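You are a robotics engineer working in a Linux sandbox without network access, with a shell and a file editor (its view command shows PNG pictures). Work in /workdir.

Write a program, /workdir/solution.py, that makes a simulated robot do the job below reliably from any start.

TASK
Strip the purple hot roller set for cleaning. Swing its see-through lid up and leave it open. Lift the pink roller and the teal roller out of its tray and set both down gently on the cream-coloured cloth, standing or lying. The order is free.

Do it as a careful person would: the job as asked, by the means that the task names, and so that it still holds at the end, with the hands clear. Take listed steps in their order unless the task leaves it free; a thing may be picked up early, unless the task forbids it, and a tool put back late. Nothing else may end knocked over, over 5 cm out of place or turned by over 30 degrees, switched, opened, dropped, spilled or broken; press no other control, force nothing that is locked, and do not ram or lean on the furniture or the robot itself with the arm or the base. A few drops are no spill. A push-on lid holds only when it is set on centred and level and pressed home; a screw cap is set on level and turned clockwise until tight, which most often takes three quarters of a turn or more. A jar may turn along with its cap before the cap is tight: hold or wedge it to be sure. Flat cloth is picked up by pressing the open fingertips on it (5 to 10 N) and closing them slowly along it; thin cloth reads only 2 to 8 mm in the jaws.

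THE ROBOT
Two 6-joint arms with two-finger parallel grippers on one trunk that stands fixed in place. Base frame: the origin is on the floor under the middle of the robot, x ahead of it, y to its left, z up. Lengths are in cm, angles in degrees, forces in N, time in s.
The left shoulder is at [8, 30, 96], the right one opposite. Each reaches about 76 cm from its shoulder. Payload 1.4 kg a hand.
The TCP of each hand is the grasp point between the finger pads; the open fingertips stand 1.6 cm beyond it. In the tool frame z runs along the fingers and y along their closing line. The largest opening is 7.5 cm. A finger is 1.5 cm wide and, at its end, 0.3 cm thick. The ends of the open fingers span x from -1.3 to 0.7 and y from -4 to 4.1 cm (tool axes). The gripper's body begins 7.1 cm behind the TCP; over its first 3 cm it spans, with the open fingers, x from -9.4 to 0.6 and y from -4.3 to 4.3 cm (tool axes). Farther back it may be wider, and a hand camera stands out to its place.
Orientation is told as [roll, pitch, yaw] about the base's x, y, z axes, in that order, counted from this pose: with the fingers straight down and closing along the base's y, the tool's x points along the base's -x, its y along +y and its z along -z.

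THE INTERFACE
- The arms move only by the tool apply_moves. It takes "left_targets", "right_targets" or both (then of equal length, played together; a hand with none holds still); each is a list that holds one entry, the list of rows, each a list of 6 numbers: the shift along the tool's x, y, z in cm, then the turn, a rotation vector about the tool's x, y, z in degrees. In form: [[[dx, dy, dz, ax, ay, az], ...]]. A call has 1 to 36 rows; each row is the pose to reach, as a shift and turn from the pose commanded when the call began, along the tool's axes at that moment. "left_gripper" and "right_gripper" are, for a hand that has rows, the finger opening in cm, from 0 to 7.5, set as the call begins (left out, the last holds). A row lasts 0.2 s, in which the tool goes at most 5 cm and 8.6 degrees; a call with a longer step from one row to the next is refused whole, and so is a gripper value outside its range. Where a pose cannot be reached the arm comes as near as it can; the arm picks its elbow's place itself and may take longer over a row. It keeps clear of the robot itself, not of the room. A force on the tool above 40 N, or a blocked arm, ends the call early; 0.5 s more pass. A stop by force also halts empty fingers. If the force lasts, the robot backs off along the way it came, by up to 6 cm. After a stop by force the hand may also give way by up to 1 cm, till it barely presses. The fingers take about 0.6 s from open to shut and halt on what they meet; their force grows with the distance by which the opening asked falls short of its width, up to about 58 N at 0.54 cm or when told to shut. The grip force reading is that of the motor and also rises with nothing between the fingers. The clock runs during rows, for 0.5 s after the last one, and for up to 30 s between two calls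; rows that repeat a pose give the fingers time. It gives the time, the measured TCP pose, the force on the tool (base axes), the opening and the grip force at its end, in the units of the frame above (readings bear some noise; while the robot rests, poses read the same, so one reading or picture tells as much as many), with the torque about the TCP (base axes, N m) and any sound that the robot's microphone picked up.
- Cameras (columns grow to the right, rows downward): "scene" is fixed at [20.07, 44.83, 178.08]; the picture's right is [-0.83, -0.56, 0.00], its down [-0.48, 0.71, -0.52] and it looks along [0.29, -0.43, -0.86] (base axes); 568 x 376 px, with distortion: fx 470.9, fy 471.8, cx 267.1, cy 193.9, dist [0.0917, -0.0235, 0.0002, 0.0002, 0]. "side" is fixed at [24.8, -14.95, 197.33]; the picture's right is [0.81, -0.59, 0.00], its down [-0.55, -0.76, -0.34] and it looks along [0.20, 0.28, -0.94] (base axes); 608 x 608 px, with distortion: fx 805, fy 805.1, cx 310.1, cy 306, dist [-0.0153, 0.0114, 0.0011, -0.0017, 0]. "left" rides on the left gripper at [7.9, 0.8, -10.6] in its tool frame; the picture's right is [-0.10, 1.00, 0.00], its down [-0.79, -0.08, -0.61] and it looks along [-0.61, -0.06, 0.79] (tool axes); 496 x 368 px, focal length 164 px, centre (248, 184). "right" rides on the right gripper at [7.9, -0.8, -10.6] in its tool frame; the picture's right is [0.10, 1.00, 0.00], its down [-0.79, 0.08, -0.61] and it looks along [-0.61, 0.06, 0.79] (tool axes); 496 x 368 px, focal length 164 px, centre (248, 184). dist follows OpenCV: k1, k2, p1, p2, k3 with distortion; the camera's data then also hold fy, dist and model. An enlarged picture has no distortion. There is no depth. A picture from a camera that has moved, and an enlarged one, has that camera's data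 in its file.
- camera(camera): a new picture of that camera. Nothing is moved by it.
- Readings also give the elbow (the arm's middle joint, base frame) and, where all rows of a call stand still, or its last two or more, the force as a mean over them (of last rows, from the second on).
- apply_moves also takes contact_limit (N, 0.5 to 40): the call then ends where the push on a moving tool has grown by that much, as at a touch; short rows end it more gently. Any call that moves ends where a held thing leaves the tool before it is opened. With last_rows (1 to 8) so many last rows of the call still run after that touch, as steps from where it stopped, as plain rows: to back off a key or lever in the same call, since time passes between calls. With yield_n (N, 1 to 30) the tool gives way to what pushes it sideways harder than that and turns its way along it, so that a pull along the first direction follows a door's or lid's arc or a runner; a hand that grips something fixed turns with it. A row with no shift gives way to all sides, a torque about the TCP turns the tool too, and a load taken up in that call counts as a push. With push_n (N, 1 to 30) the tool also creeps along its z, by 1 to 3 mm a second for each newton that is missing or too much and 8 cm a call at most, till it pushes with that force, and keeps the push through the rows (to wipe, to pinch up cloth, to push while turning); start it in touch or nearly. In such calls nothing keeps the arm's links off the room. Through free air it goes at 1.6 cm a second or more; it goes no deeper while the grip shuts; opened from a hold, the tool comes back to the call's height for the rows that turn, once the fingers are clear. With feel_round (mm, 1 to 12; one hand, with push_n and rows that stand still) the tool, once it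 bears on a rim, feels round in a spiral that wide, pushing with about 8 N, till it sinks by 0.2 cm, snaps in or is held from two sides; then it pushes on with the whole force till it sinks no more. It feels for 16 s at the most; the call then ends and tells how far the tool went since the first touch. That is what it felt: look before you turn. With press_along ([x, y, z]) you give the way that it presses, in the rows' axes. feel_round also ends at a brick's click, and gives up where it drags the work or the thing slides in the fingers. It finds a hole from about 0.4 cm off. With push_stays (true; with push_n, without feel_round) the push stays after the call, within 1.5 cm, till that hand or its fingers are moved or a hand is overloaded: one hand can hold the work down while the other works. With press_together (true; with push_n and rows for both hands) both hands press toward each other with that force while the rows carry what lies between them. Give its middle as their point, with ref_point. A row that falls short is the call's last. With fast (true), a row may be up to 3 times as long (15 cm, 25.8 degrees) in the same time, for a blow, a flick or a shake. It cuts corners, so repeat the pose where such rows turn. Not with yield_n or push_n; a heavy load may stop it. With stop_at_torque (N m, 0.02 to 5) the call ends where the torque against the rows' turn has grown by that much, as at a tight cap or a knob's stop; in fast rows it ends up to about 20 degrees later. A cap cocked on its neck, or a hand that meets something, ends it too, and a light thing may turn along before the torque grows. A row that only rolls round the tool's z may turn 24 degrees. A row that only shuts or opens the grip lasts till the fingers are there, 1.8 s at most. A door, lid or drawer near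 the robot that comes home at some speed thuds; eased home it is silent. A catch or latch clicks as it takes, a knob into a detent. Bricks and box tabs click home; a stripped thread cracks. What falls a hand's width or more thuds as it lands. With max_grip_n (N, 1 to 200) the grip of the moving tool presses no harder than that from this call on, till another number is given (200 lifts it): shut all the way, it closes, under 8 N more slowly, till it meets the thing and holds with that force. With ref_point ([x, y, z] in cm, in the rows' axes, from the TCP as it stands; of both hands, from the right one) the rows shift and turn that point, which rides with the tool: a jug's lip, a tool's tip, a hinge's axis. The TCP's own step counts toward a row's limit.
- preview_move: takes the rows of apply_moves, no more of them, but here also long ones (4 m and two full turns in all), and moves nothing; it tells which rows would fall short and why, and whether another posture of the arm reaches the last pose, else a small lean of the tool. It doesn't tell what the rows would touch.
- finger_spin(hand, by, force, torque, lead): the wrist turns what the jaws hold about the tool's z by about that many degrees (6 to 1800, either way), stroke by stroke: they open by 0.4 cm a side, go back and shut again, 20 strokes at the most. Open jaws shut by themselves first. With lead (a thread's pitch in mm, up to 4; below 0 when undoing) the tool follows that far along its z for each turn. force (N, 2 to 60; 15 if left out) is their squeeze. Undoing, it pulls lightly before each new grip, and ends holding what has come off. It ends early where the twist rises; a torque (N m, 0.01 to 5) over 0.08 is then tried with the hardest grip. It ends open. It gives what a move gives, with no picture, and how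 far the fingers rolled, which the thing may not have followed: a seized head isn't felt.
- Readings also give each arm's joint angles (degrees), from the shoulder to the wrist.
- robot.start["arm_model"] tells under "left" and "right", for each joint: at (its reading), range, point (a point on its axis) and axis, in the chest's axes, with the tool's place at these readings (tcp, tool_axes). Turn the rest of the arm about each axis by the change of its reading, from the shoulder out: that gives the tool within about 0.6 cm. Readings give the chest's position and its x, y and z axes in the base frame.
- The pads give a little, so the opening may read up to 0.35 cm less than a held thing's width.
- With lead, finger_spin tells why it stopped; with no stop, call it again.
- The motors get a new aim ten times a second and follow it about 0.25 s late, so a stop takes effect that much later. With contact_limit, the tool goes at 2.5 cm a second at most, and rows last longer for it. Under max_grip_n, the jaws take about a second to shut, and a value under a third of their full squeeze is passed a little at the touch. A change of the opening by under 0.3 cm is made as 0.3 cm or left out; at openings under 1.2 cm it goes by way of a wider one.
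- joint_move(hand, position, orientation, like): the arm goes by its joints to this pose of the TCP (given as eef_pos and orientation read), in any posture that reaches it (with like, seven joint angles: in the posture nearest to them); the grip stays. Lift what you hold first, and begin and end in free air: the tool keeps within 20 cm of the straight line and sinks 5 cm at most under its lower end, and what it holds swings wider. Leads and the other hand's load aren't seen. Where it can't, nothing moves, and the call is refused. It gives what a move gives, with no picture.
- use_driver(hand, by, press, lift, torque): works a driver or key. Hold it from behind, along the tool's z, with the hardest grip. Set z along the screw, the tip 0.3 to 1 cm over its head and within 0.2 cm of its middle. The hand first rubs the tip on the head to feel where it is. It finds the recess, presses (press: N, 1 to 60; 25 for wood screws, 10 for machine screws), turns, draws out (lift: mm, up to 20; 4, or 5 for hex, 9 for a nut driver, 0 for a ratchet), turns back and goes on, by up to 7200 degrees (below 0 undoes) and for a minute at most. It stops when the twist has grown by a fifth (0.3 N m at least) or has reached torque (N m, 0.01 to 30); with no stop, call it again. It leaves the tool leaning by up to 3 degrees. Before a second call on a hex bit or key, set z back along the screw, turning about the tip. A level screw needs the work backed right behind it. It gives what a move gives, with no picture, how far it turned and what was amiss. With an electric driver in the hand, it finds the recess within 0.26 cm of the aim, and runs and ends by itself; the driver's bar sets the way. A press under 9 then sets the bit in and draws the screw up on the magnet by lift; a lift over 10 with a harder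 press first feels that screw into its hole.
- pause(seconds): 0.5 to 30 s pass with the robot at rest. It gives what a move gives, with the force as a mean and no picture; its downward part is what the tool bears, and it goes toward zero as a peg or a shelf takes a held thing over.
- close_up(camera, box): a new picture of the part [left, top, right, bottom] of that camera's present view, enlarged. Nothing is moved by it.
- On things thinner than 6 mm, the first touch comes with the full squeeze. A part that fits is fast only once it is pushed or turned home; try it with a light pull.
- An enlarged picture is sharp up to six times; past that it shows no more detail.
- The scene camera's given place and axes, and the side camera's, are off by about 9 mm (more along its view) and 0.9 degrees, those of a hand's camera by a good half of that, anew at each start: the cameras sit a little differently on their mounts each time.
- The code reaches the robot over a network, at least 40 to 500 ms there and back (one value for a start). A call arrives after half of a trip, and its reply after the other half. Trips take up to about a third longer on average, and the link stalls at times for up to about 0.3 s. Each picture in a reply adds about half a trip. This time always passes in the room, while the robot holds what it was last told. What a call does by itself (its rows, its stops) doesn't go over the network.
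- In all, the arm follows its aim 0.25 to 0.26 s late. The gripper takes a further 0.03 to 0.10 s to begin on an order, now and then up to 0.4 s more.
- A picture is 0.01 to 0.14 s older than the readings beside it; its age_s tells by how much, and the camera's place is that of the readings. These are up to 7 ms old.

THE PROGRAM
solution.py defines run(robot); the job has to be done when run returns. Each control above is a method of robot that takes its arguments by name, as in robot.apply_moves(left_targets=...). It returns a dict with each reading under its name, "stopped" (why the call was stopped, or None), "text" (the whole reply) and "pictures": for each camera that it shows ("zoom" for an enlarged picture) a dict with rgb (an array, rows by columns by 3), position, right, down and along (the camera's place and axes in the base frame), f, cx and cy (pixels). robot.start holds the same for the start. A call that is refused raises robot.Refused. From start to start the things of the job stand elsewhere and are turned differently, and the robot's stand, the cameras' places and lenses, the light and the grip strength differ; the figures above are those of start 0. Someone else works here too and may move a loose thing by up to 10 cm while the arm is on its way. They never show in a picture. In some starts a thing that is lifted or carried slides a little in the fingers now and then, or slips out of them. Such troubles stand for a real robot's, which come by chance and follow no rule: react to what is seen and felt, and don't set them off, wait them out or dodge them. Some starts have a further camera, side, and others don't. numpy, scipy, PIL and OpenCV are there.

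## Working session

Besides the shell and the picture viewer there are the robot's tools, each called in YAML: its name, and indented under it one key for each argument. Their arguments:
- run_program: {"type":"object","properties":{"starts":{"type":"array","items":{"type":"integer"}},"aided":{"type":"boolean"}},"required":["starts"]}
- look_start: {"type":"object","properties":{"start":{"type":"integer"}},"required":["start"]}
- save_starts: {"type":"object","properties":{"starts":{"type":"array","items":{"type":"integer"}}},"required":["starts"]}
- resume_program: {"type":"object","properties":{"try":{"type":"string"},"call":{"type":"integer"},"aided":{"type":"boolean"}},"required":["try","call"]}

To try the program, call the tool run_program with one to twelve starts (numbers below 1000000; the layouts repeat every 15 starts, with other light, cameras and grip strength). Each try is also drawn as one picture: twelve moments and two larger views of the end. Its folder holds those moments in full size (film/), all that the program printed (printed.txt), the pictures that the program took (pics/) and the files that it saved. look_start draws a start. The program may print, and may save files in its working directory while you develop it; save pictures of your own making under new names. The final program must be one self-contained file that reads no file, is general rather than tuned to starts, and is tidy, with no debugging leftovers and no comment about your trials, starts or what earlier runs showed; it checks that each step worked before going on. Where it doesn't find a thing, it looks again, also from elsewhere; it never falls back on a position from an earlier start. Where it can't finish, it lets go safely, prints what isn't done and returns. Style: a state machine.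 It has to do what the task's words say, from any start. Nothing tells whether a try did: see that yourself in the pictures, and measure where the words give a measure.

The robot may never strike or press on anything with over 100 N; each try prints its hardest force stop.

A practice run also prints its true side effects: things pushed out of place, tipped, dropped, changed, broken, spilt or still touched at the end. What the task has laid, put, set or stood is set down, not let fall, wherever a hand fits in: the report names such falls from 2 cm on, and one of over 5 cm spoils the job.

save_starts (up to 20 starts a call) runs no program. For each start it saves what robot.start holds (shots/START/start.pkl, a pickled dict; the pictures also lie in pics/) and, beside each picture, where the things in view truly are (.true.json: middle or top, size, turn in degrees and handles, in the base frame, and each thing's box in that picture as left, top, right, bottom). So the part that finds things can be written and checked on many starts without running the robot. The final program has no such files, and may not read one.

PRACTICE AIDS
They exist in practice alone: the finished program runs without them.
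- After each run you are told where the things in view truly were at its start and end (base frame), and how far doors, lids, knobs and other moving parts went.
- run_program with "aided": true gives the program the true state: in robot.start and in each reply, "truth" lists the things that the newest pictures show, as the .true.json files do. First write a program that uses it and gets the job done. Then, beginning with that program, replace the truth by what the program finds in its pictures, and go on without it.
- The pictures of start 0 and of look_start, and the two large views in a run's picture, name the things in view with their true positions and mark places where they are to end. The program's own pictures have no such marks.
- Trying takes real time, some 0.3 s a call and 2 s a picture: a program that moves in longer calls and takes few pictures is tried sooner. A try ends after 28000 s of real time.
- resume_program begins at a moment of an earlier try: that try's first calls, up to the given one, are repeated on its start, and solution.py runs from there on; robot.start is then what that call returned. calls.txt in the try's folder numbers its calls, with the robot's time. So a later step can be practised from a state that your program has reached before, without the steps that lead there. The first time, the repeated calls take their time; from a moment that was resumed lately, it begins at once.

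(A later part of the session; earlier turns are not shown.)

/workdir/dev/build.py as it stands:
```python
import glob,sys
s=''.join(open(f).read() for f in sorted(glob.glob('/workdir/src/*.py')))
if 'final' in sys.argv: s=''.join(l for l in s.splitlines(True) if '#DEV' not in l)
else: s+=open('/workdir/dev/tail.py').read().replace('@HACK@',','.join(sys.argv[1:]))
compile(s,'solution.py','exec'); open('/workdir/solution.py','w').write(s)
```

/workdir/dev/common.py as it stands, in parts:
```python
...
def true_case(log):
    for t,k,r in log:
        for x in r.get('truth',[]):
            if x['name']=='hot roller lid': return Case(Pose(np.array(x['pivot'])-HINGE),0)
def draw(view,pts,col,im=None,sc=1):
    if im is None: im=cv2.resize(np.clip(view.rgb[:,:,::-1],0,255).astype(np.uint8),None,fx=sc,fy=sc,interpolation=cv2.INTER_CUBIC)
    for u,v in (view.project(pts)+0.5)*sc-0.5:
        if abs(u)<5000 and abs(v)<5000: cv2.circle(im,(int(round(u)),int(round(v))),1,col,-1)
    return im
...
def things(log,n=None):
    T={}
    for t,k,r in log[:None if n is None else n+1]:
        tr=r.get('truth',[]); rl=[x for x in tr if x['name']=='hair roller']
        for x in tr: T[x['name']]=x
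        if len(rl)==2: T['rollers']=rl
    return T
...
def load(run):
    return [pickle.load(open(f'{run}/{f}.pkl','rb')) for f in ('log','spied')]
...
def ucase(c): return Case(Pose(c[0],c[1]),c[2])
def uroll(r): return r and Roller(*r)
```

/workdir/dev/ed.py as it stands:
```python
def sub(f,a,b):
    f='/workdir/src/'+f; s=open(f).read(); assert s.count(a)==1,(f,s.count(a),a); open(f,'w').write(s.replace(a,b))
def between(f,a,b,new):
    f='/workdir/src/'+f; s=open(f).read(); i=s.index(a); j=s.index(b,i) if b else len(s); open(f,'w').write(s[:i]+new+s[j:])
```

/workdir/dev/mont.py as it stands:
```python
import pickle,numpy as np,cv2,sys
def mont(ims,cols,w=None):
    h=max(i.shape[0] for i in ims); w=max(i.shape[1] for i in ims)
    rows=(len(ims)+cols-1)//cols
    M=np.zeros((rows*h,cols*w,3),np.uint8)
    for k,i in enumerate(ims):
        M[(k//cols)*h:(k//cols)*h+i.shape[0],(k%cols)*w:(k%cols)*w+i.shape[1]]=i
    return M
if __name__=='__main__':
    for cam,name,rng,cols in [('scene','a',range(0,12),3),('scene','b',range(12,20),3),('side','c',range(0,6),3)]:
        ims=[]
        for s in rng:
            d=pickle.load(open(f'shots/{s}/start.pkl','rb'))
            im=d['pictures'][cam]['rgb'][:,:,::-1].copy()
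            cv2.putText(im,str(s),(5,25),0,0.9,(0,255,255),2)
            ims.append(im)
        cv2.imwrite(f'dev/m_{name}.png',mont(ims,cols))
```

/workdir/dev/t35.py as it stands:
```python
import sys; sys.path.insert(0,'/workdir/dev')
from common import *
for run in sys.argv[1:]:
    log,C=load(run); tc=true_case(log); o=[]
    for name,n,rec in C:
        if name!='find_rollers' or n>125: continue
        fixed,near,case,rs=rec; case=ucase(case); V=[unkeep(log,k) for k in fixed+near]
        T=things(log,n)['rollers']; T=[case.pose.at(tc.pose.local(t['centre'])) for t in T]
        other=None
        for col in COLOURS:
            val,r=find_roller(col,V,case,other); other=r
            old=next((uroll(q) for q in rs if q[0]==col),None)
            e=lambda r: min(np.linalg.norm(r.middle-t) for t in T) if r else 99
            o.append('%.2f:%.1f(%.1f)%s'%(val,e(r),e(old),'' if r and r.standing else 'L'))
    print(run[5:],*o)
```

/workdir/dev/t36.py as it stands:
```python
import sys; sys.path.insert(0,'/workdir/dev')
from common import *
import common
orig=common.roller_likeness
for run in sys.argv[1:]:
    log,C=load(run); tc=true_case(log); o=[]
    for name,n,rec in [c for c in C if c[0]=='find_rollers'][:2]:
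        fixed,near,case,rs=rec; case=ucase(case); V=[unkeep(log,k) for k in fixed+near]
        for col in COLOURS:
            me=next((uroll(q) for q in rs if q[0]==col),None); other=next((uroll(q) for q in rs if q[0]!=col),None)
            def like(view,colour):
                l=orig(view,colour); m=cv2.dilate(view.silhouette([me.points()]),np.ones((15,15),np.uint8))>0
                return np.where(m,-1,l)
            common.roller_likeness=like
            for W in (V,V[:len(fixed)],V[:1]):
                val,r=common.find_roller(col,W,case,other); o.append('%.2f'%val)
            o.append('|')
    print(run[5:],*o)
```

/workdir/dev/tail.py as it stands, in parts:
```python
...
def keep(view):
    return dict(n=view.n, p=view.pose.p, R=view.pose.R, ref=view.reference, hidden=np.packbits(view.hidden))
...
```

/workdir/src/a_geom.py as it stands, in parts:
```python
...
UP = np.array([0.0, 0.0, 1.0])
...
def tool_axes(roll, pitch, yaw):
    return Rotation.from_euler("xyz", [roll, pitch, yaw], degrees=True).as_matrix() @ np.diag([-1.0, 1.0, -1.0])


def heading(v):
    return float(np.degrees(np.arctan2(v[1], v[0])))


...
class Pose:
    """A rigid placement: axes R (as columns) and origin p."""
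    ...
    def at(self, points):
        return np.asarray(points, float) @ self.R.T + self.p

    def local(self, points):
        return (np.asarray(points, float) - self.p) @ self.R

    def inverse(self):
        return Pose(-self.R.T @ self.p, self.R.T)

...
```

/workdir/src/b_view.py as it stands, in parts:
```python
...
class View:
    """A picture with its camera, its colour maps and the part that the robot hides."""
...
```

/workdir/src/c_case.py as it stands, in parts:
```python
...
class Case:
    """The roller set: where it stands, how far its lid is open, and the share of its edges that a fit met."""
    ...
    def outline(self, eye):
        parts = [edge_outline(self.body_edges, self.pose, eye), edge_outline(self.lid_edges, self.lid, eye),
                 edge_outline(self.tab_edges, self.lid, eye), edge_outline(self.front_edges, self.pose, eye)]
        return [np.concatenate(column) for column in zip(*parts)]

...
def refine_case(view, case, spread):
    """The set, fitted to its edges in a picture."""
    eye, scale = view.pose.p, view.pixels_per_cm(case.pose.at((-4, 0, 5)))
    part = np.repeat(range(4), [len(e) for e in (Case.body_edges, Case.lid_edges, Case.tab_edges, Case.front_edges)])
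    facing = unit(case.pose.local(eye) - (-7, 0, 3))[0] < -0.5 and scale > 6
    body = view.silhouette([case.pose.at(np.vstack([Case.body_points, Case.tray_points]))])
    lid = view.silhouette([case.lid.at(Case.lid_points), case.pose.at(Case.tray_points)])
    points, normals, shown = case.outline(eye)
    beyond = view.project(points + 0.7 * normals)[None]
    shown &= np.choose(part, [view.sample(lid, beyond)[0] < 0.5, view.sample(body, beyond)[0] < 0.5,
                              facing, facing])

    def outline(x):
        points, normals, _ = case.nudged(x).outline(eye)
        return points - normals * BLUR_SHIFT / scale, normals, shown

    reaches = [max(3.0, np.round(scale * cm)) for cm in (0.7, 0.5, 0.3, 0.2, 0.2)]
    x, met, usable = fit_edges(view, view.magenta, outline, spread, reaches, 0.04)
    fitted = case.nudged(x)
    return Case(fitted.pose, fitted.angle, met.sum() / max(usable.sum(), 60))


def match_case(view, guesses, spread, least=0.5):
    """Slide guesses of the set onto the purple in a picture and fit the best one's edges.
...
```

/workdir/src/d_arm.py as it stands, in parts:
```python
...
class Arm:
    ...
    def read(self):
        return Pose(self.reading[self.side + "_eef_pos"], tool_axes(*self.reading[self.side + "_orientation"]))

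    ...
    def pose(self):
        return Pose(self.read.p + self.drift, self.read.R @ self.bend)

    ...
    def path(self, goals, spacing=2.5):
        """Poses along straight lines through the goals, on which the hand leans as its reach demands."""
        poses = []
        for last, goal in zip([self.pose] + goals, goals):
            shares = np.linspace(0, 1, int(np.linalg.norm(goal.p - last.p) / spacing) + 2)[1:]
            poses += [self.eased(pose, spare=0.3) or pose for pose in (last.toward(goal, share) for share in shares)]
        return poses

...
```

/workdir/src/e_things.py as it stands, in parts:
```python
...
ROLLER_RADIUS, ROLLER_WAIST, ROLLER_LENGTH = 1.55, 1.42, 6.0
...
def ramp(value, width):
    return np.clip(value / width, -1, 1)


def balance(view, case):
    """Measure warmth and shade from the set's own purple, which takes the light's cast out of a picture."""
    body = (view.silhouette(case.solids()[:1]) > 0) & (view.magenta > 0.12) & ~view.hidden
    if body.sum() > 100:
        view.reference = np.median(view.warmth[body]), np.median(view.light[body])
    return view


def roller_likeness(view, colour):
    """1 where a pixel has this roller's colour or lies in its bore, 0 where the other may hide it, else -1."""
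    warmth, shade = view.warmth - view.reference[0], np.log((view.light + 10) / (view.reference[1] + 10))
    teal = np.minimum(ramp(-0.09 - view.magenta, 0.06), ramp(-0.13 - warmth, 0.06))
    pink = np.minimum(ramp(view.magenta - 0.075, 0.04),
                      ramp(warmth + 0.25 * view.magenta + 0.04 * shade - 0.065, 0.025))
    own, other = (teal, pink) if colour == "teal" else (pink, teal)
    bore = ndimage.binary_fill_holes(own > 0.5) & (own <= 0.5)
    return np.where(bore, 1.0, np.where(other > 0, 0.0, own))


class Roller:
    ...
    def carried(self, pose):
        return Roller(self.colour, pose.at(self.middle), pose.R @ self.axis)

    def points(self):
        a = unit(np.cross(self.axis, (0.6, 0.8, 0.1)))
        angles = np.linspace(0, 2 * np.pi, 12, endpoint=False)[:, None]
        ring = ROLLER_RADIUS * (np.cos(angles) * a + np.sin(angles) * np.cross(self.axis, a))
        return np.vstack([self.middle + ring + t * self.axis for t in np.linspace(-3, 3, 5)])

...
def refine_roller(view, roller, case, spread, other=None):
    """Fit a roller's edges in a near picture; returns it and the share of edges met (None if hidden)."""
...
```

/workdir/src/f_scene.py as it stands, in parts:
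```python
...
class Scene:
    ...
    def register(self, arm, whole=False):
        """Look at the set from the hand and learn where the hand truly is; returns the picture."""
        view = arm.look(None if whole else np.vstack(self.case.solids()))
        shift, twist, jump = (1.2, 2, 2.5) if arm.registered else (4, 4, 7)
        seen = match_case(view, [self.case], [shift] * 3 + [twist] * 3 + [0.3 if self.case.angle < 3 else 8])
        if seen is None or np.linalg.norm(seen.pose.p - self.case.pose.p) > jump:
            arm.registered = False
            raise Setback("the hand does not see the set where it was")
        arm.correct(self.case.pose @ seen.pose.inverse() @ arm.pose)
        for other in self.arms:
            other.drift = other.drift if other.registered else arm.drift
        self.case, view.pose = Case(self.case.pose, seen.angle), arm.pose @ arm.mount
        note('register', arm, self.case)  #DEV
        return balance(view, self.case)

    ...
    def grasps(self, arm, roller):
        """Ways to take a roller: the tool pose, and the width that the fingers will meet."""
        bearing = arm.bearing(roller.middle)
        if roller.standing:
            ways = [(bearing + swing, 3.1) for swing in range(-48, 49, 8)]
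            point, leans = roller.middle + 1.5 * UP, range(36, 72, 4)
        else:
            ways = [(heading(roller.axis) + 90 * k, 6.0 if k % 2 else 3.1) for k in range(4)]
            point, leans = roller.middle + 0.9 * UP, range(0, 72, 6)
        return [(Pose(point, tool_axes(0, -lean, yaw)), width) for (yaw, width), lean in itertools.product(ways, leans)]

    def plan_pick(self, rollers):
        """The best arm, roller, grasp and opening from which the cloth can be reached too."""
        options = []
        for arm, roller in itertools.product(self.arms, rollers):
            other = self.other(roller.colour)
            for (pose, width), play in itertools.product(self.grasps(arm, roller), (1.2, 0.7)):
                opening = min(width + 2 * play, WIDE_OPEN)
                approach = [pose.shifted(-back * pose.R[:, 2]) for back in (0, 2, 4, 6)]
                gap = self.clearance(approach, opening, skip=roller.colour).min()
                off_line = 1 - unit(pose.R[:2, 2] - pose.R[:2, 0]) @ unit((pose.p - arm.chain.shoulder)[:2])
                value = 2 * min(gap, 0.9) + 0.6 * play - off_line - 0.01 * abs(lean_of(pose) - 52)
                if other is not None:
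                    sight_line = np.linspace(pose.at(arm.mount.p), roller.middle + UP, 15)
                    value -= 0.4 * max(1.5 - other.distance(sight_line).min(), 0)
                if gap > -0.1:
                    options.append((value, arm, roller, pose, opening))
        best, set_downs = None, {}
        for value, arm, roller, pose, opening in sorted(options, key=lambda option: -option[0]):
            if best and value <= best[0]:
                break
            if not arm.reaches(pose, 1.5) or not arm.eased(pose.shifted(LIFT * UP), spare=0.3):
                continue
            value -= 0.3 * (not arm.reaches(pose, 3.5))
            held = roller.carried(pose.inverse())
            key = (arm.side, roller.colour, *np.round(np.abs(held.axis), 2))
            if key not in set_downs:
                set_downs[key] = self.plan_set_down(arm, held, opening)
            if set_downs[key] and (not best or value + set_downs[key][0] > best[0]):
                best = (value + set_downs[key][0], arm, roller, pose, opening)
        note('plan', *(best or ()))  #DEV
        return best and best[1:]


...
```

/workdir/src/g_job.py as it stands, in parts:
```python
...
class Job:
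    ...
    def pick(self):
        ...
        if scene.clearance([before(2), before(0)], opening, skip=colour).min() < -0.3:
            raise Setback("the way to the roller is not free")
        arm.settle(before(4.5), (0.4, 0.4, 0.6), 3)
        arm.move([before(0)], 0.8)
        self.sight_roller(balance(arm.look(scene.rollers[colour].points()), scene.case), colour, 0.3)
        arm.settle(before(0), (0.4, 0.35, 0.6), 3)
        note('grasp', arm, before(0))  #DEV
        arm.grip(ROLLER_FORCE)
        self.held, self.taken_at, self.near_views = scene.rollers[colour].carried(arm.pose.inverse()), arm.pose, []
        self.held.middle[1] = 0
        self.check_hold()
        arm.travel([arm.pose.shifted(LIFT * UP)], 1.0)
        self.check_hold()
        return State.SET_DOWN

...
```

```bash
cd /workdir && cat > dev/t39.py <<'E'
# collect close-up frames of the open set with the true rollers
import sys; sys.path.insert(0,'/workdir/dev')
from common import *
import re
OUT=[]
for run in sorted(glob.glob('runs/01[3-8]_*')):
    try: log,C=load(run)
    except Exception: continue
    F={f[0]:f for f in pickle.load(open(run+'/fits.pkl','rb'))}; tc=true_case(log); seen=set(); N=open(run+'/notes.txt').read()
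    for name,n,d in C:
        if name!='refine_roller' or n not in F or n in seen or n>140: continue
        seen.add(n); f=F[n]; k=d[0]; case=ucase(d[2]); T=things(log,n)
        if 'rollers' not in T: continue
        r=uroll(d[1]); cs=[case.pose.at(tc.pose.local(t['centre'])) for t in T['rollers']]
        c=min(cs,key=lambda c:np.linalg.norm(c-r.middle))
        if np.linalg.norm(c-r.middle)>2: continue
        before=[float(a) for m,a in re.findall(r'^(\d+) fit view .* lid([\d.]+) ',N,re.M) if int(m)<n and log[int(m)][1]['camera'] in('scene','side')]
        pic=log[k['n'][0]][2]['pictures'][k['n'][1]]
        OUT.append(dict(run=run[5:],n=n,pic=pic,p=f[1],R=f[2],hidden=k['hidden'],case=(case.pose.p,case.pose.R,before[-1]),true_lid=T['hot roller lid']['now'],roller=(r.colour,c,r.axis),other=d[4]))
pickle.dump(OUT,open('dev/frames.pkl','wb')); print(len(OUT))
E
python3 dev/t39.py
cat > dev/t40.py <<'E'
import sys; sys.path.insert(0,'/workdir/dev')
from common import *
import common
FR=pickle.load(open('dev/frames.pkl','rb'))
def trial(label,lidsig,show=0.5):
    E=[]
    for f in FR:
        v=View(f['pic']); v.pose=Pose(f['p'],f['R']); v.hidden=np.unpackbits(f['hidden'])[:v.hidden.size].reshape(v.shape)>0
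        case=ucase(f['case']); r=uroll(f['roller'])
        seen=common.match_case(v,[case],[1.2]*3+[2]*3+[lidsig])
        if seen is None: E.append((9,9,0,0,f['run'],f['n'])); continue
        ch=case.pose@seen.pose.inverse(); jump=np.linalg.norm(ch.at(r.middle)-r.middle); v.pose=ch@v.pose; c2=Case(case.pose,seen.angle); balance(v,c2)
        r2,sh=refine_roller(v,r,c2,[0.8,0.8,0.5,0.5,0.5,0.5 if r.standing else 10],uroll(f['other']))
        E.append((np.linalg.norm(r2.middle-r.middle) if sh and sh>0.55 else 5 if sh is not None else 0,jump,seen.quality,seen.angle-f['true_lid'],f['run'],f['n']))
    e=np.array([x[:4] for x in E]); print(label,'roller err med %.2f p90 %.2f'%(np.median(e[:,0]),np.percentile(e[:,0],90)),'jump med %.2f p90 %.2f'%(np.median(e[:,1]),np.percentile(e[:,1],90)),'q med %.2f min %.2f'%(np.median(e[:,2]),e[:,2].min()),'lid sd %.1f'%e[:,3].std())
    print('   ',' | '.join('%s:%d e%.1f j%.1f q%.2f l%.0f'%(x[4],x[5],*x[:4]) for x in E if x[0]>show or x[1]>1.3))
if __name__=='__main__':
    for s in sys.argv[1:]: trial('sig '+s,float(s),0.7)
E
time python3 dev/t40.py 8 1
```

```text
144
sig 8 roller err med 0.18 p90 0.40 jump med 0.31 p90 0.67 q med 0.79 min 0.60 lid sd 3.0
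    013_start4:31 e0.2 j1.6 q0.78 l1 | 015_start14:30 e1.0 j1.6 q0.90 l1 | 015_start14:32 e0.8 j0.2 q0.88 l2 | 017_start34:52 e0.2 j1.6 q0.83 l-1 | 017_start42:109 e0.9 j1.0 q0.63 l-1 | 018_start45:81 e5.0 j1.7 q0.80 l-20 | 018_start45:95 e5.0 j1.8 q0.81 l-15 | 018_start45:116 e1.2 j1.2 q0.80 l-16 | 018_start45:137 e1.1 j1.3 q0.80 l-16
sig 1 roller err med 0.17 p90 0.38 jump med 0.30 p90 0.65 q med 0.79 min 0.59 lid sd 0.6
    013_start4:31 e0.3 j1.6 q0.79 l-0 | 015_start14:30 e1.0 j1.6 q0.90 l-0 | 015_start14:32 e0.8 j0.1 q0.89 l-1 | 017_start34:52 e0.2 j1.6 q0.82 l-0 | 017_start42:109 e0.8 j0.9 q0.63 l-0 | 018_start45:81 e1.0 j1.2 q0.82 l-1
real	1m6.244s
user	1m5.965s
sys	0m0.584s
```

```bash
cd /workdir && python3 - <<'E'
import sys; sys.path.insert(0,'/workdir/dev')
from ed import *
sub('f_scene.py','''[shift] * 3 + [twist] * 3 + [0.3 if self.case.angle < 3 else 8])''','''[shift] * 3 + [twist] * 3 + [swing])''')
sub('f_scene.py','''        seen = match_case(view, [self.case], [shift]''','''        swing = 0.3 if self.case.angle < 3 else 8 if whole else 1
        seen = match_case(view, [self.case], [shift]''')
sub('c_case.py','(-7, 0, 3))[0] < -0.5 and','(-7, 0, 3))[0] < -0.3 and')
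E
python3 dev/t40.py 1; cat > dev/t41.py <<'E'
from t40 import *
ims=[]
for a in sys.argv[1:]:
    run,n=a.split(':'); f=next(f for f in FR if f['run']==run and f['n']==int(n))
    v=View(f['pic']); v.pose=Pose(f['p'],f['R']); v.hidden=np.unpackbits(f['hidden'])[:v.hidden.size].reshape(v.shape)>0
    case=ucase(f['case']); r=uroll(f['roller'])
    real=common.fit_edges; keep=[]
    def fe(view,ch,outline,*a):
        x,met,us=real(view,ch,outline,*a); keep.append((outline(x)[0],met,us)); return x,met,us
    common.fit_edges=fe
    seen=common.match_case(v,[case],[1.2]*3+[2]*3+[1]); common.fit_edges=real
    p,met,us=max(keep,key=lambda k:k[1].sum()/k[2].sum())
    im=draw(v,p[met],(0,255,0)); im=draw(v,p[us&~met],(0,0,255),im)
    im=draw(v,r.carried(seen.pose@case.pose.inverse()).outline(v.pose.p)[0],(255,255,0),im); ims.append(im)
cv2.imwrite('dev/v.png',mont(ims,2))
E
python3 dev/t41.py 018_start45:81 015_start14:30 017_start42:109 015_start14:32
```

```text
sig 1 roller err med 0.16 p90 0.32 jump med 0.29 p90 0.62 q med 0.78 min 0.59 lid sd 0.6
    013_start4:31 e0.3 j1.6 q0.79 l-0 | 015_start14:30 e1.0 j1.6 q0.80 l-0 | 015_start14:32 e0.8 j0.2 q0.79 l-0 | 017_start34:52 e0.2 j1.5 q0.75 l-0
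```

View /workdir/dev/v.png

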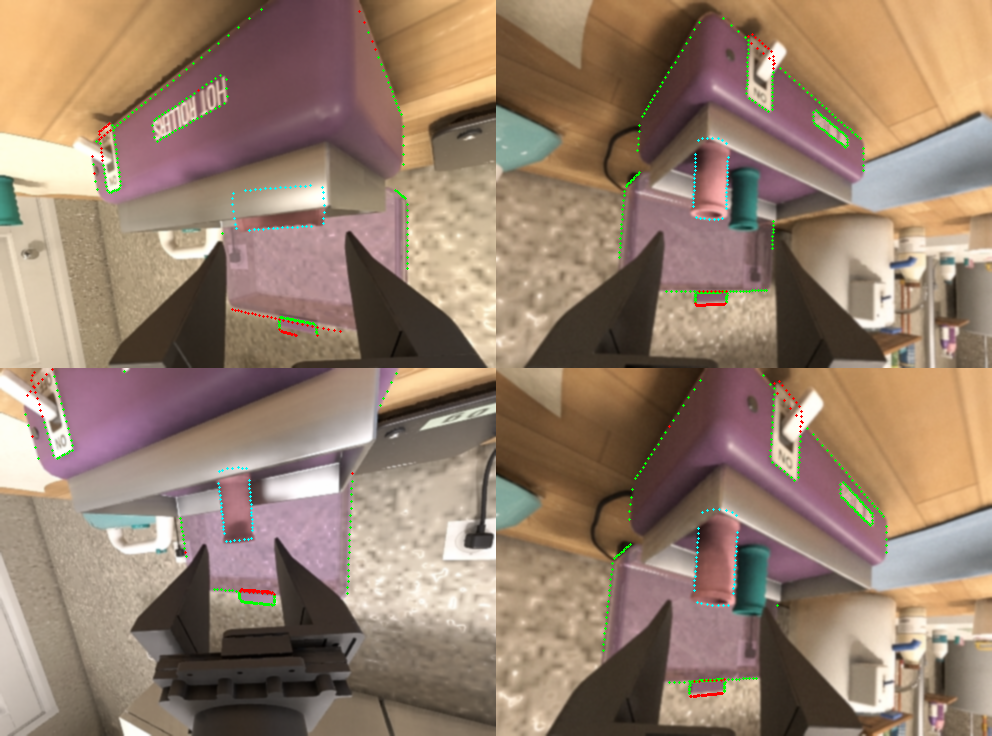

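```bash
cd /workdir && python3 - <<'E'
import sys; sys.path.insert(0,'/workdir/dev')
from ed import *
sub('e_things.py','''    own, other = (teal, pink) if''','''    pink = np.maximum(pink, np.minimum(ramp(view.rgb[..., 0] - 232, 10), ramp(view.magenta - 0.045, 0.012)))
    own, other = (teal, pink) if''')
sub('e_things.py','''    def points(self):
        a = unit''','''    def clamped(self):
        """The roller, given in tool axes, as the shutting fingers centre and align it."""
        by_its_ends = abs(self.axis[1]) > 0.7
        return Roller(self.colour, self.middle * (1, 0, 1), self.axis * ((0, 1, 0) if by_its_ends else (1, 0, 1)))

    def points(self):
        a = unit''')
between('f_scene.py','''            ways = [(bearing + swing, 3.1)''','''    def plan_pick''','''            ways = [(bearing + swing, 2 * ROLLER_RADIUS) for swing in range(-48, 49, 8)]
            point, leans = roller.middle + 1.5 * UP, range(36, 72, 4)
        else:
            ways = [(heading(roller.axis) + 90 * k + skew, width + abs(skew) / 20)
                    for k, width in enumerate([2 * ROLLER_RADIUS, ROLLER_LENGTH] * 2) for skew in (0, -15, 15)]
            point, leans = roller.middle + 0.9 * UP, range(20, 72, 3)
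        return [(Pose(point, tool_axes(0, -lean, yaw)), width) for (yaw, width), lean in itertools.product(ways, leans)
                if np.cos(np.radians(yaw - bearing)) > 0]

''')
sub('f_scene.py','value = 2 * min(gap, 0.9) + 0.6 * play - off_line','value = 2 * min(gap, 0.9) + 0.3 * (opening - width) - off_line')
sub('f_scene.py','held = roller.carried(pose.inverse())\n','held = roller.carried(pose.inverse()).clamped()\n')
sub('g_job.py','''        self.held, self.taken_at, self.near_views = scene.rollers[colour].carried(arm.pose.inverse()), arm.pose, []
        self.held.middle[1] = 0
''','''        self.held = scene.rollers[colour].carried(arm.pose.inverse()).clamped()
        self.taken_at, self.near_views = arm.pose, []
''')
E
(python3 dev/t37.py tray | grep -n "None\|^[0-9]* 32" ) & (python3 dev/t36.py runs/018* runs/016_start3[018] runs/015* | cut -c1-60; python3 dev/t35.py runs/018_start52 runs/018_start45 | cut -c1-400); wait
```

```text
018_start36 0.07 0.30 0.30 | 0.00 0.00 0.00 | 0.08 0.27 0.27
018_start45 0.19 0.29 0.32 | 0.00 0.00 0.00 | 0.20 0.32 0.34
018_start47 0.00 0.05 0.16 | 0.00 0.00 0.00 | 0.00 0.09 0.20
018_start48 0.12 0.30 0.30 | 0.00 0.00 0.00 | 0.10 0.30 0.30
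018_start50 0.02 0.17 0.20 | 0.00 0.00 0.00 | 0.00 0.16 0.18
018_start52 0.19 0.30 0.24 | 0.00 0.00 0.00 | 0.10 0.31 0.26
016_start30 0.01 0.14 0.14 | 0.00 0.00 0.00 | 0.00 0.15 0.15
016_start31 0.17 0.41 0.41 | 0.00 0.00 0.00 | 0.00 0.34 0.34
016_start38 0.14 0.32 0.32 | 0.00 0.00 0.00 | 0.00 0.28 0.28
015_start10 0.17 0.32 0.31 | 0.00 0.00 0.28 | 0.21 0.33 0.32
015_start11 0.15 0.40 0.40 | 0.00 0.00 0.00 | 0.00 0.39 0.39
015_start13 0.11 0.29 0.29 | 0.00 0.00 0.00 | 0.00 0.25 0.25
015_start14 0.00 0.00 0.00 | 0.00 0.00 0.00 | 0.00 0.00 0.00
015_start22 0.22 0.37 0.37 | 0.00 0.08 0.00 | 0.00 0.35 0.35
015_start9 0.02 0.16 0.31 | 0.00 0.00 0.00 | 0.03 0.15 0.28 
018_start52 0.81:0.1(0.1) 0.72:0.1(0.2) 0.92:0.2(0.2) 0.86:0.0(0.1) 0.89:0.2(0.2) 0.79:0.2(99.0)L 0.90:0.3(0.3) 0.75:0.2(99.0)L 0.92:0.1(0.1) 0.66:0.2(99.0)L 0.65:0.1(0.1) 0.43:0.3(99.0)L 0.44:0.0(0.0) 0.20:0.3(99.0)L 0.78:0.4(0.4) 0.77:0.2(99.0)L 0.83:0.2(0.2) 0.69:0.2(99.0)L 0.84:0.3(0.3) 0.41:0.3(99.0)L 0.75:0.1(0.1) 0.18:0.3(99.0)L 0.66:0.9(0.9) 0.03:9.5(99.0) 0.70:0.4(0.4) 0.80:0.2(99.0)L 0.7
018_start45 0.70:0.1(0.1) 0.86:0.2(0.2) 0.89:0.1(0.1) 0.76:0.2(0.2)L 0.75:0.1(0.1) 0.78:0.2(0.3)L 0.55:0.7(0.7) 0.25:0.1(0.3)L 0.62:0.4(0.4) 0.31:0.2(0.3)L 0.74:0.1(0.1) 0.72:0.3(0.3)L
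1:(58, 11) [2.2 1.8] -99 gap 1.1 None
3:(58, 11) [2.9 0.5] -69 gap 0.4 None
12:(63, 6) [ 4.9 -7.2] -79 gap -0.1 None
23:(58, 16) [0.9 1.3] -104 gap 1.1 None
26:(63, 11) [3.8 3.5] -105 gap -0.1 None
31:(63, 11) [0.7 2.8] -106 gap 1.1 None
32:(63, 11) [-0.7  7.1] -117 gap 0.3 None
33:25 32 223.40180611610413
```

```bash
cd /workdir && python3 dev/build.py drop,tilt
```

```text
(no output)
```

run_program:
  starts: [45,50,52]
  aided: true

```text
start 45: the program ran to its end; ended at 414 s after 152 calls; force stops 0; side effects: none; picture: runs/019_start45/film.png
truly, at the start (base frame, cm): hot roller lid middle [57.9, 11.0, 100.7], turned to -0.0 degrees (shut 0.0, open 95.0); hair roller middle [54.6, 10.5, 99.1], turned -91.0 degrees; cotton handkerchief middle [48.7, -17.7, 90.1], its own corners [[62.9, -31.5, 90.1], [62.7, -5.5, 90.2], [36.2, -5.0, 90.1], [36.4, -31.0, 90.5]], 100% lying open; hair roller middle [59.9, 7.1, 99.1], turned 47.0 degrees; blue washcloth middle [51.8, 40.1, 90.3], its own corners [[66.2, 30.2, 90.3], [62.1, 53.7, 90.3], [38.2, 49.8, 90.3], [42.4, 26.2, 90.4]], 100% lying open; hot roller set power switch middle [50.1, 4.5, 92.8], turned to -24.0 degrees (shut -24.0, open 24.0); hot roller set middle [58.0, 11.0, 94.2], turned -90.0 degrees; spin dryer power switch middle [60.1, 54.5, 110.6], turned to -24.0 degrees (shut -24.0, open 24.0); counter scale tare button middle [72.4, 26.5, 91.9], slid to -0.0 (shut 0.0, open 0.2)
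truly, at the end (base frame, cm): hot roller lid middle [69.2, 11.0, 103.1], turned to 89.7 degrees (shut 0.0, open 95.0); hair roller middle [55.8, -13.1, 91.6], turned 113.0 degrees; cotton handkerchief middle [48.7, -17.7, 90.1], its own corners [[62.9, -31.5, 90.1], [62.7, -5.5, 90.2], [36.2, -5.0, 90.1], [36.4, -31.0, 90.5]], 100% lying open; hair roller middle [45.4, -20.4, 93.1], turned 20.0 degrees; blue washcloth middle [51.8, 40.1, 90.3], its own corners [[66.2, 30.2, 90.3], [62.1, 53.7, 90.3], [38.2, 49.8, 90.3], [42.4, 26.2, 90.4]], 100% lying open; spin dryer power switch middle [60.1, 54.5, 110.6], turned to -24.0 degrees (shut -24.0, open 24.0); catch cup middle [45.0, 77.0, 94.3], turned 90.0 degrees
truly, parts that move: hot roller lid turns from 0 (shut) to 95 (open) degrees: -0 at the start, -0 to 90.2 on the way, 89.7 at the end; hot roller set power switch turns from -24 (shut) to 24 (open) degrees: -24 at the start, -24 to -24 on the way, -24 at the end; spin dryer power switch turns from -24 (shut) to 24 (open) degrees: -24 at the start, -24 to -24 on the way, -24 at the end; counter scale tare button slides from 0 (shut) to 2 (open) mm: -0 at the start, -0 to -0 on the way, -0 at the end; folding counter side top drawer slides from 0 (shut) to 360 (open) mm: 0 at the start, 0 to 0 on the way, 0 at the end; steam iron heat dial turns from 0 (shut) to 270 (open) degrees: 0 at the start, 0 to 0 on the way, 0 at the end; folding counter side second drawer slides from 0 (shut) to 360 (open) mm: 0 at the start, 0 to 0 on the way, 0 at the end
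38 !drop 0.00 l p[ 53.2    9.92 110.55] o[-36. -40.  25.] lag[ 0.01 -0.09 -0.25] w2.98 F[1. 0. 1.]
SET_DOWN: hack drop
PICK: the pink roller is not where it was
PICK: the pink roller is not where it was
PICK: the pink roller is not where it was
PICK: the pink roller is not where it was
Done: the lid stands open and both rollers rest on the cloth.

start 50: the program ran to its end; ended at 332 s after 144 calls; force stops 0; side effects: none; picture: runs/019_start50/film.png
truly, at the start (base frame, cm): hot roller lid middle [57.9, 11.0, 100.7], turned to -0.0 degrees (shut 0.0, open 95.0); hair roller middle [60.4, 14.5, 99.1], turned 104.0 degrees; cotton handkerchief middle [48.7, -17.7, 90.1], its own corners [[62.9, -31.5, 90.1], [62.7, -5.5, 90.2], [36.2, -5.0, 90.1], [36.4, -31.0, 90.5]], 100% lying open; hair roller middle [61.1, 5.8, 99.1], turned -24.0 degrees; blue washcloth middle [51.8, 40.1, 90.3], its own corners [[66.2, 30.2, 90.3], [62.1, 53.7, 90.3], [38.2, 49.8, 90.3], [42.4, 26.2, 90.4]], 100% lying open; hot roller set power switch middle [50.1, 4.5, 92.8], turned to -24.0 degrees (shut -24.0, open 24.0); hot roller set middle [58.0, 11.0, 94.2], turned -90.0 degrees; spin dryer power switch middle [60.1, 54.5, 110.6], turned to -24.0 degrees (shut -24.0, open 24.0); counter scale tare button middle [72.4, 26.5, 91.9], slid to -0.0 (shut 0.0, open 0.2)
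truly, at the end (base frame, cm): hot roller lid middle [69.1, 11.0, 103.1], turned to 89.3 degrees (shut 0.0, open 95.0); hair roller middle [51.4, -12.0, 91.6], turned -68.0 degrees; cotton handkerchief middle [48.7, -16.9, 90.1], its own corners [[63.7, -29.8, 90.1], [61.6, -3.9, 90.2], [35.6, -4.9, 90.1], [37.2, -30.8, 90.5]], 100% lying open; hair roller middle [47.2, -20.6, 93.1], turned -52.0 degrees; blue washcloth middle [51.8, 40.1, 90.3], its own corners [[66.2, 30.2, 90.3], [62.1, 53.7, 90.3], [38.2, 49.8, 90.3], [42.4, 26.2, 90.4]], 100% lying open; catch cup middle [45.0, 77.0, 94.3], turned 90.0 degrees
truly, parts that move: hot roller lid turns from 0 (shut) to 95 (open) degrees: -0 at the start, -0 to 89.3 on the way, 89.3 at the end; hot roller set power switch turns from -24 (shut) to 24 (open) degrees: -24 at the start, -24 to -24 on the way, -24 at the end; spin dryer power switch turns from -24 (shut) to 24 (open) degrees: -24 at the start, -24 to -24 on the way, -24 at the end; counter scale tare button slides from 0 (shut) to 2 (open) mm: -0 at the start, -0 to -0 on the way, -0 at the end; folding counter side top drawer slides from 0 (shut) to 360 (open) mm: 0 at the start, 0 to 0 on the way, 0 at the end; steam iron heat dial turns from 0 (shut) to 270 (open) degrees: 0 at the start, 0 to 0 on the way, 0 at the end; folding counter side second drawer slides from 0 (shut) to 360 (open) mm: 0 at the start, 0 to 0 on the way, 0 at the end
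PICK: the pink roller is not where it was
47 !drop 0.00 l p[ 55.62   6.84 107.38] o[-32. -37.  22.] lag[ 0.28 -0.26 -0.86] w3.04 F[ 6. -1.  1.]
SET_DOWN: hack drop
PICK: the right arm stopped: out of reach
Done: the lid stands open and both rollers rest on the cloth.

start 52: the program ran to its end; ended at 188 s after 112 calls; force stops 0; side effects: hotroller was dropped, not set down; hair roller was let fall 13 cm into its place; picture: runs/019_start52/film.png
truly, at the start (base frame, cm): hot roller lid middle [57.9, 16.0, 100.7], turned to -0.0 degrees (shut 0.0, open 95.0); hair roller middle [56.6, 17.5, 99.1], turned -54.0 degrees; cotton handkerchief middle [48.7, -12.7, 90.1], its own corners [[62.9, -26.5, 90.1], [62.7, -0.5, 90.2], [36.2, 0.0, 90.1], [36.4, -26.0, 90.5]], 100% lying open; hair roller middle [56.2, 23.8, 99.1], turned 0.0 degrees; blue washcloth middle [51.8, 45.1, 90.3], its own corners [[66.2, 35.2, 90.3], [62.1, 58.7, 90.3], [38.2, 54.8, 90.3], [42.4, 31.2, 90.4]], 100% lying open; spin dryer power switch middle [60.1, 59.5, 110.6], turned to -24.0 degrees (shut -24.0, open 24.0); folding counter side top drawer middle [53.6, -5.8, 74.2], slid to 0.0 (shut 0.0, open 36.0); catch cup middle [45.0, 82.0, 94.3], turned 90.0 degrees; steam iron middle [75.0, -15.0, 97.6], turned -90.0 degrees; steam iron heat dial middle [75.0, -16.5, 97.9], turned to 0.0 degrees (shut 0.0, open 270.0)
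truly, at the end (base frame, cm): hot roller lid middle [69.1, 16.0, 103.1], turned to 89.2 degrees (shut 0.0, open 95.0); hair roller middle [46.9, -15.7, 91.6], turned -62.0 degrees; cotton handkerchief middle [48.7, -12.7, 90.1], its own corners [[62.8, -26.5, 90.1], [62.7, -0.5, 90.2], [36.2, 0.0, 90.1], [36.4, -26.0, 90.5]], 100% lying open; hair roller middle [44.0, -6.7, 93.1], turned -64.0 degrees; blue washcloth middle [51.8, 45.1, 90.3], its own corners [[66.2, 35.2, 90.3], [62.1, 58.7, 90.3], [38.2, 54.8, 90.3], [42.4, 31.2, 90.4]], 100% lying open
truly, parts that move: hot roller lid turns from 0 (shut) to 95 (open) degrees: -0 at the start, -0 to 89.2 on the way, 89.2 at the end; spin dryer power switch turns from -24 (shut) to 24 (open) degrees: -24 at the start, -24 to -24 on the way, -24 at the end; folding counter side top drawer slides from 0 (shut) to 360 (open) mm: 0 at the start, 0 to 0 on the way, 0 at the end; steam iron heat dial turns from 0 (shut) to 270 (open) degrees: 0 at the start, 0 to 0 on the way, 0 at the end; hot roller set power switch turns from -24 (shut) to 24 (open) degrees: -24 at the start, -24 to -24 on the way, -24 at the end; counter scale tare button slides from 0 (shut) to 2 (open) mm: -0 at the start, -0 to -0 on the way, -0 at the end; folding counter side second drawer slides from 0 (shut) to 360 (open) mm: 0 at the start, 0 to 0 on the way, 0 at the end
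40 !drop 0.60 l p[ 50.97  -6.22 108.7 ] o[-38. -41.  17.] lag[ 0.01 -0.23 -0.76] w3.12 F[ 6. -4.  2.]
SET_DOWN: hack drop
Done: the lid stands open and both rollers rest on the cloth.
```

```bash
cd /workdir && sed -n '/hack drop/,$p' runs/019_start45/notes.txt | grep "plan\|sight pink\|setback\|register" | sed 's/ lag\[.*F\[[^]]*\]//' | cut -c1-170 | tail -32 | head -18; echo; sed -n '/out of reach/,$p' runs/019_start50/notes.txt | grep -v "fit\|route" | cut -c1-190 | tail -42 | head -36
```

```text
40 setback hack drop
47 register l p[ 40.46  14.82 108.33] o[  0. -45. -12.] case[56.67 10.19 91.89] yaw-0.0 lid89.0 drift[-1.2  -0.12  1.52] bend[0.3 2.3 2. ]
50 plan 2.47 l p[ 24.72  45.67 105.85] o[  0. -20.  40.] teal[ 58.47   6.38 100.99] ax[0. 0. 1.] pose[ 58.47   6.38 102.49] o[ -0. -52. -24.] 5.50
52 register l p[ 51.57   9.42 108.17] o[ -0. -51. -22.] case[56.67 10.19 91.89] yaw-0.0 lid89.2 drift[-1.25 -0.44  1.3 ] bend[-0.3  2.9  1.5]
54 register l p[ 54.59   7.82 105.73] o[  0. -52. -24.] case[56.67 10.19 91.89] yaw-0.0 lid89.2 drift[-1.37 -0.52  1.28] bend[-0.3  2.7  1.6]
75 plan -0.34 r p[ 22.41 -46.82 104.75] o[-1. -0. -0.] pink[54.6  13.33 99.54] ax[-0.26 -0.97  0.  ] pose[ 54.6   13.33 100.44] o[  0. -62.  60.] 6.25
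77 register r p[ 41.06   4.54 108.37] o[ -4. -42.  29.] case[56.67 10.19 91.89] yaw-0.0 lid88.4 drift[-0.92 -1.88  1.  ] bend[ 0.8  3.  -4.7]
79 register r p[ 50.32   6.65 104.31] o[  5. -63.  56.] case[56.67 10.19 91.89] yaw-0.0 lid88.3 drift[-1.05 -1.62  0.23] bend[-0.8  2.  -3.7]
79 sight pink [54.42 13.52 99.43] [0.8 0.  0. ] [-0.18  0.19 -0.11] 0.41
79 setback the pink roller is not where it was
84 register r p[ 40.92   5.6  109.12] o[ -2. -45.  24.] case[56.67 10.19 91.89] yaw-0.0 lid87.7 drift[-0.87 -1.96  0.74] bend[ 0.2  2.1 -5.1]
87 plan -0.31 r p[ 24.87 -47.87 105.05] o[ -0. -20. -43.] pink[54.54 13.29 99.54] ax[-0.26 -0.97  0.  ] pose[ 54.54  13.29 100.44] o[  0. -62.  60.] 6.25
89 register r p[ 50.78   6.19 104.4 ] o[  1. -64.  58.] case[56.67 10.19 91.89] yaw-0.0 lid89.5 drift[-0.78 -1.83 -0.42] bend[-0.2  0.9 -4.3]
89 sight pink [53.9  13.22 99.55] [-0.8  0.   0. ] [-0.64 -0.06  0.01] 0.16
89 setback the pink roller is not where it was
94 register r p[ 40.5    5.65 109.93] o[ -1. -45.  23.] case[56.67 10.19 91.89] yaw-0.0 lid87.3 drift[-0.84 -2.03  0.63] bend[ 0.3  1.9 -5.1]
97 plan -0.42 r p[ 25.1  -48.09 104.84] o[ -0. -20. -44.] pink[54.33 13.27 99.54] ax[-0.26 -0.97  0.  ] pose[ 54.33  13.27 100.44] o[  0. -62.  60.] 5.25
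99 register r p[ 50.44   6.3  105.31] o[  5. -62.  55.] case[56.67 10.19 91.89] yaw-0.0 lid89.5 drift[-0.8  -1.77  0.27] bend[-0.5  2.3 -3. ]

114 move r p[ 56.57   3.74 100.93] o[  1. -64.  64.] lag[ 0.43  0.3  -2.27] w6.21 F[ 1.  1. -2.] 2 {}
115 move r p[ 58.23   7.08 101.02] o[ -2. -66.  66.] lag[ 0.31 -0.03 -0.28] w6.21 F[-7. -4. -1.] 7 {}
116 sight pink [58.2   7.32 98.36] [0. 0. 0.] [0. 0. 0.] None
117 move r p[ 58.3    7.41 100.01] o[ -2. -66.  66.] lag[0.38 0.08 0.3 ] w6.21 F[ 1. -1.  2.] 3 {}
118 move r p[58.22  7.39 99.12] o[ -1. -65.  65.] lag[0.3  0.06 0.09] w6.21 F[-0. -1.  1.] 2 {}
118 grasp r p[58.22  7.39 99.12] o[ -1. -65.  65.] lag[0.3  0.06 0.09] w6.21 F[-0. -1.  1.] pose[58.2   7.32 99.26] o[  0. -65.  64.]
119 move r p[58.33  7.45 98.79] o[ -1. -66.  65.] lag[ 0.41  0.12 -0.24] w3.16 F[-3. -2.  0.] 10 {'right_gripper': 0.0, 'max_grip_n': 15}
120 move r p[ 58.62   7.49 102.65] o[ -2. -66.  65.] lag[ 0.29  0.04 -0.64] w3.16 F[-7. -5. -2.] 6 {}
120 state SET_DOWN
121 held r p[ 58.62   7.49 102.65] o[ -2. -66.  65.] lag[ 0.29  0.04 -0.64] w3.16 F[-7. -5. -2.] [0.46 0.   0.02] [ 0.42 -0.   -0.91] -> [ 0.13  0.08 -0.23] [ 0.38  0.07 -0.92] 0.42
121 spot -0.72 pose[ 52.44 -12.84  93.44] o[  0. -51.  20.]
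122 move r p[ 52.69 -12.18  96.59] o[ -0. -50.  21.] lag[ 0.24  0.66 -1.35] w3.02 F[ 4.  2. -0.] 23 {}
123 held r p[ 52.69 -12.18  96.59] o[ -0. -50.  21.] lag[ 0.24  0.66 -1.35] w3.02 F[ 4.  2. -0.] [0.46 0.   0.02] [ 0.42 -0.   -0.91] -> [ 0.22  0.15 -0.21] [ 0.38  0.12 -0.92] 0.65
125 cloth 0.76 [ 48.16 -15.9   90.63] 0 1.00
125 spot -0.85 pose[ 52.52 -12.97  93.16] o[  0. -51.  20.]
126 move r p[ 52.55 -12.33  96.27] o[ -0. -50.  21.] lag[ 0.03  0.64 -1.4 ] w3.02 F[4. 2. 0.] 2 {}
127 held r p[ 52.55 -12.33  96.27] o[ -0. -50.  21.] lag[ 0.03  0.64 -1.4 ] w3.02 F[4. 2. 0.] [ 0.22  0.15 -0.21] [ 0.38  0.12 -0.92] -> [ 0.17  0.17 -0.14] [ 0.37  0.11 -0.92] 0.54
129 cloth 0.75 [ 48.16 -15.9   90.63] 0 1.00
130 move r p[ 52.71 -12.49  95.49] o[ -0. -51.  21.] lag[ 0.19  0.48 -0.19] w3.02 F[0. 1. 2.] 4 {}
130 lower r p[ 52.71 -12.49  95.49] o[ -0. -51.  21.] lag[ 0.19  0.48 -0.19] w3.02 F[0. 1. 2.] 2.31
131 move r p[ 52.8  -12.46  94.97] o[ -0. -51.  21.] lag[ 0.28  0.51 -0.21] w3.02 F[-1.  0.  2.] 1 {}
131 lower r p[ 52.8  -12.46  94.97] o[ -0. -51.  21.] lag[ 0.28  0.51 -0.21] w3.02 F[-1.  0.  2.] 1.79
132 move r p[ 52.69 -12.51  94.39] o[ -0. -51.  21.] lag[ 0.17  0.46 -0.29] w3.02 F[-0.  0.  3.] 1 {}
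132 lower r p[ 52.69 -12.51  94.39] o[ -0. -51.  21.] lag[ 0.17  0.46 -0.29] w3.02 F[-0.  0.  3.] 1.21
133 move r p[ 52.71 -12.46  93.85] o[ -0. -51.  21.] lag[ 0.19  0.51 -0.33] w3.02 F[ 0. -0.  2.] 1 {}
133 lower r p[ 52.71 -12.46  93.85] o[ -0. -51.  21.] lag[ 0.19  0.51 -0.33] w3.02 F[ 0. -0.  2.] 0.67
134 move r p[ 52.74 -12.45  93.36] o[ -0. -51.  21.] lag[ 0.22  0.52 -0.32] w3.02 F[-0. -0.  2.] 1 {}
134 lower r p[ 52.74 -12.45  93.36] o[ -0. -51.  21.] lag[ 0.22  0.52 -0.32] w3.02 F[-0. -0.  2.] 0.18
135 move r p[ 52.76 -12.49  93.02] o[ -0. -51.  21.] lag[ 0.24  0.48 -0.16] w3.02 F[0. 0. 2.] 1 {}
135 lower r p[ 52.76 -12.49  93.02] o[ -0. -51.  21.] lag[ 0.24  0.48 -0.16] w3.02 F[0. 0. 2.] -0.16
136 move r p[ 52.93 -12.4   92.92] o[ -0. -52.  21.] lag[0.41 0.57 0.24] w3.02 F[0. 0. 4.] 1 {}
136 lower r p[ 52.93 -12.4   92.92] o[ -0. -52.  21.] lag[0.41 0.57 0.24] w3.02 F[0. 0. 4.] -0.26
137 move r p[ 53.18 -12.33  92.88] o[ -0. -53.  21.] lag[0.66 0.64 0.7 ] w3.02 F[-0.  0.  4.] 1 {}
137 lower r p[ 53.18 -12.33  92.88] o[ -0. -53.  21.] lag[0.66 0.64 0.7 ] w3.02 F[-0.  0.  4.] -0.30
138 move r p[ 52.96 -12.39  92.32] o[  0. -53.  20.] lag[0.44 0.58 0.14] w3.60 F[-2. -0.  3.] 4 {'right_gripper': 3.62}
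139 move r p[ 53.03 -12.48  92.34] o[  0. -53.  20.] lag[0.51 0.49 0.16] w6.21 F[-2. -1.  3.] 4 {'right_gripper': 6.16}
```

```bash
cd /workdir && python3 dev/build.py && cp -r src /workdir/dev/src_bak_019
```

```text
(no output)
```

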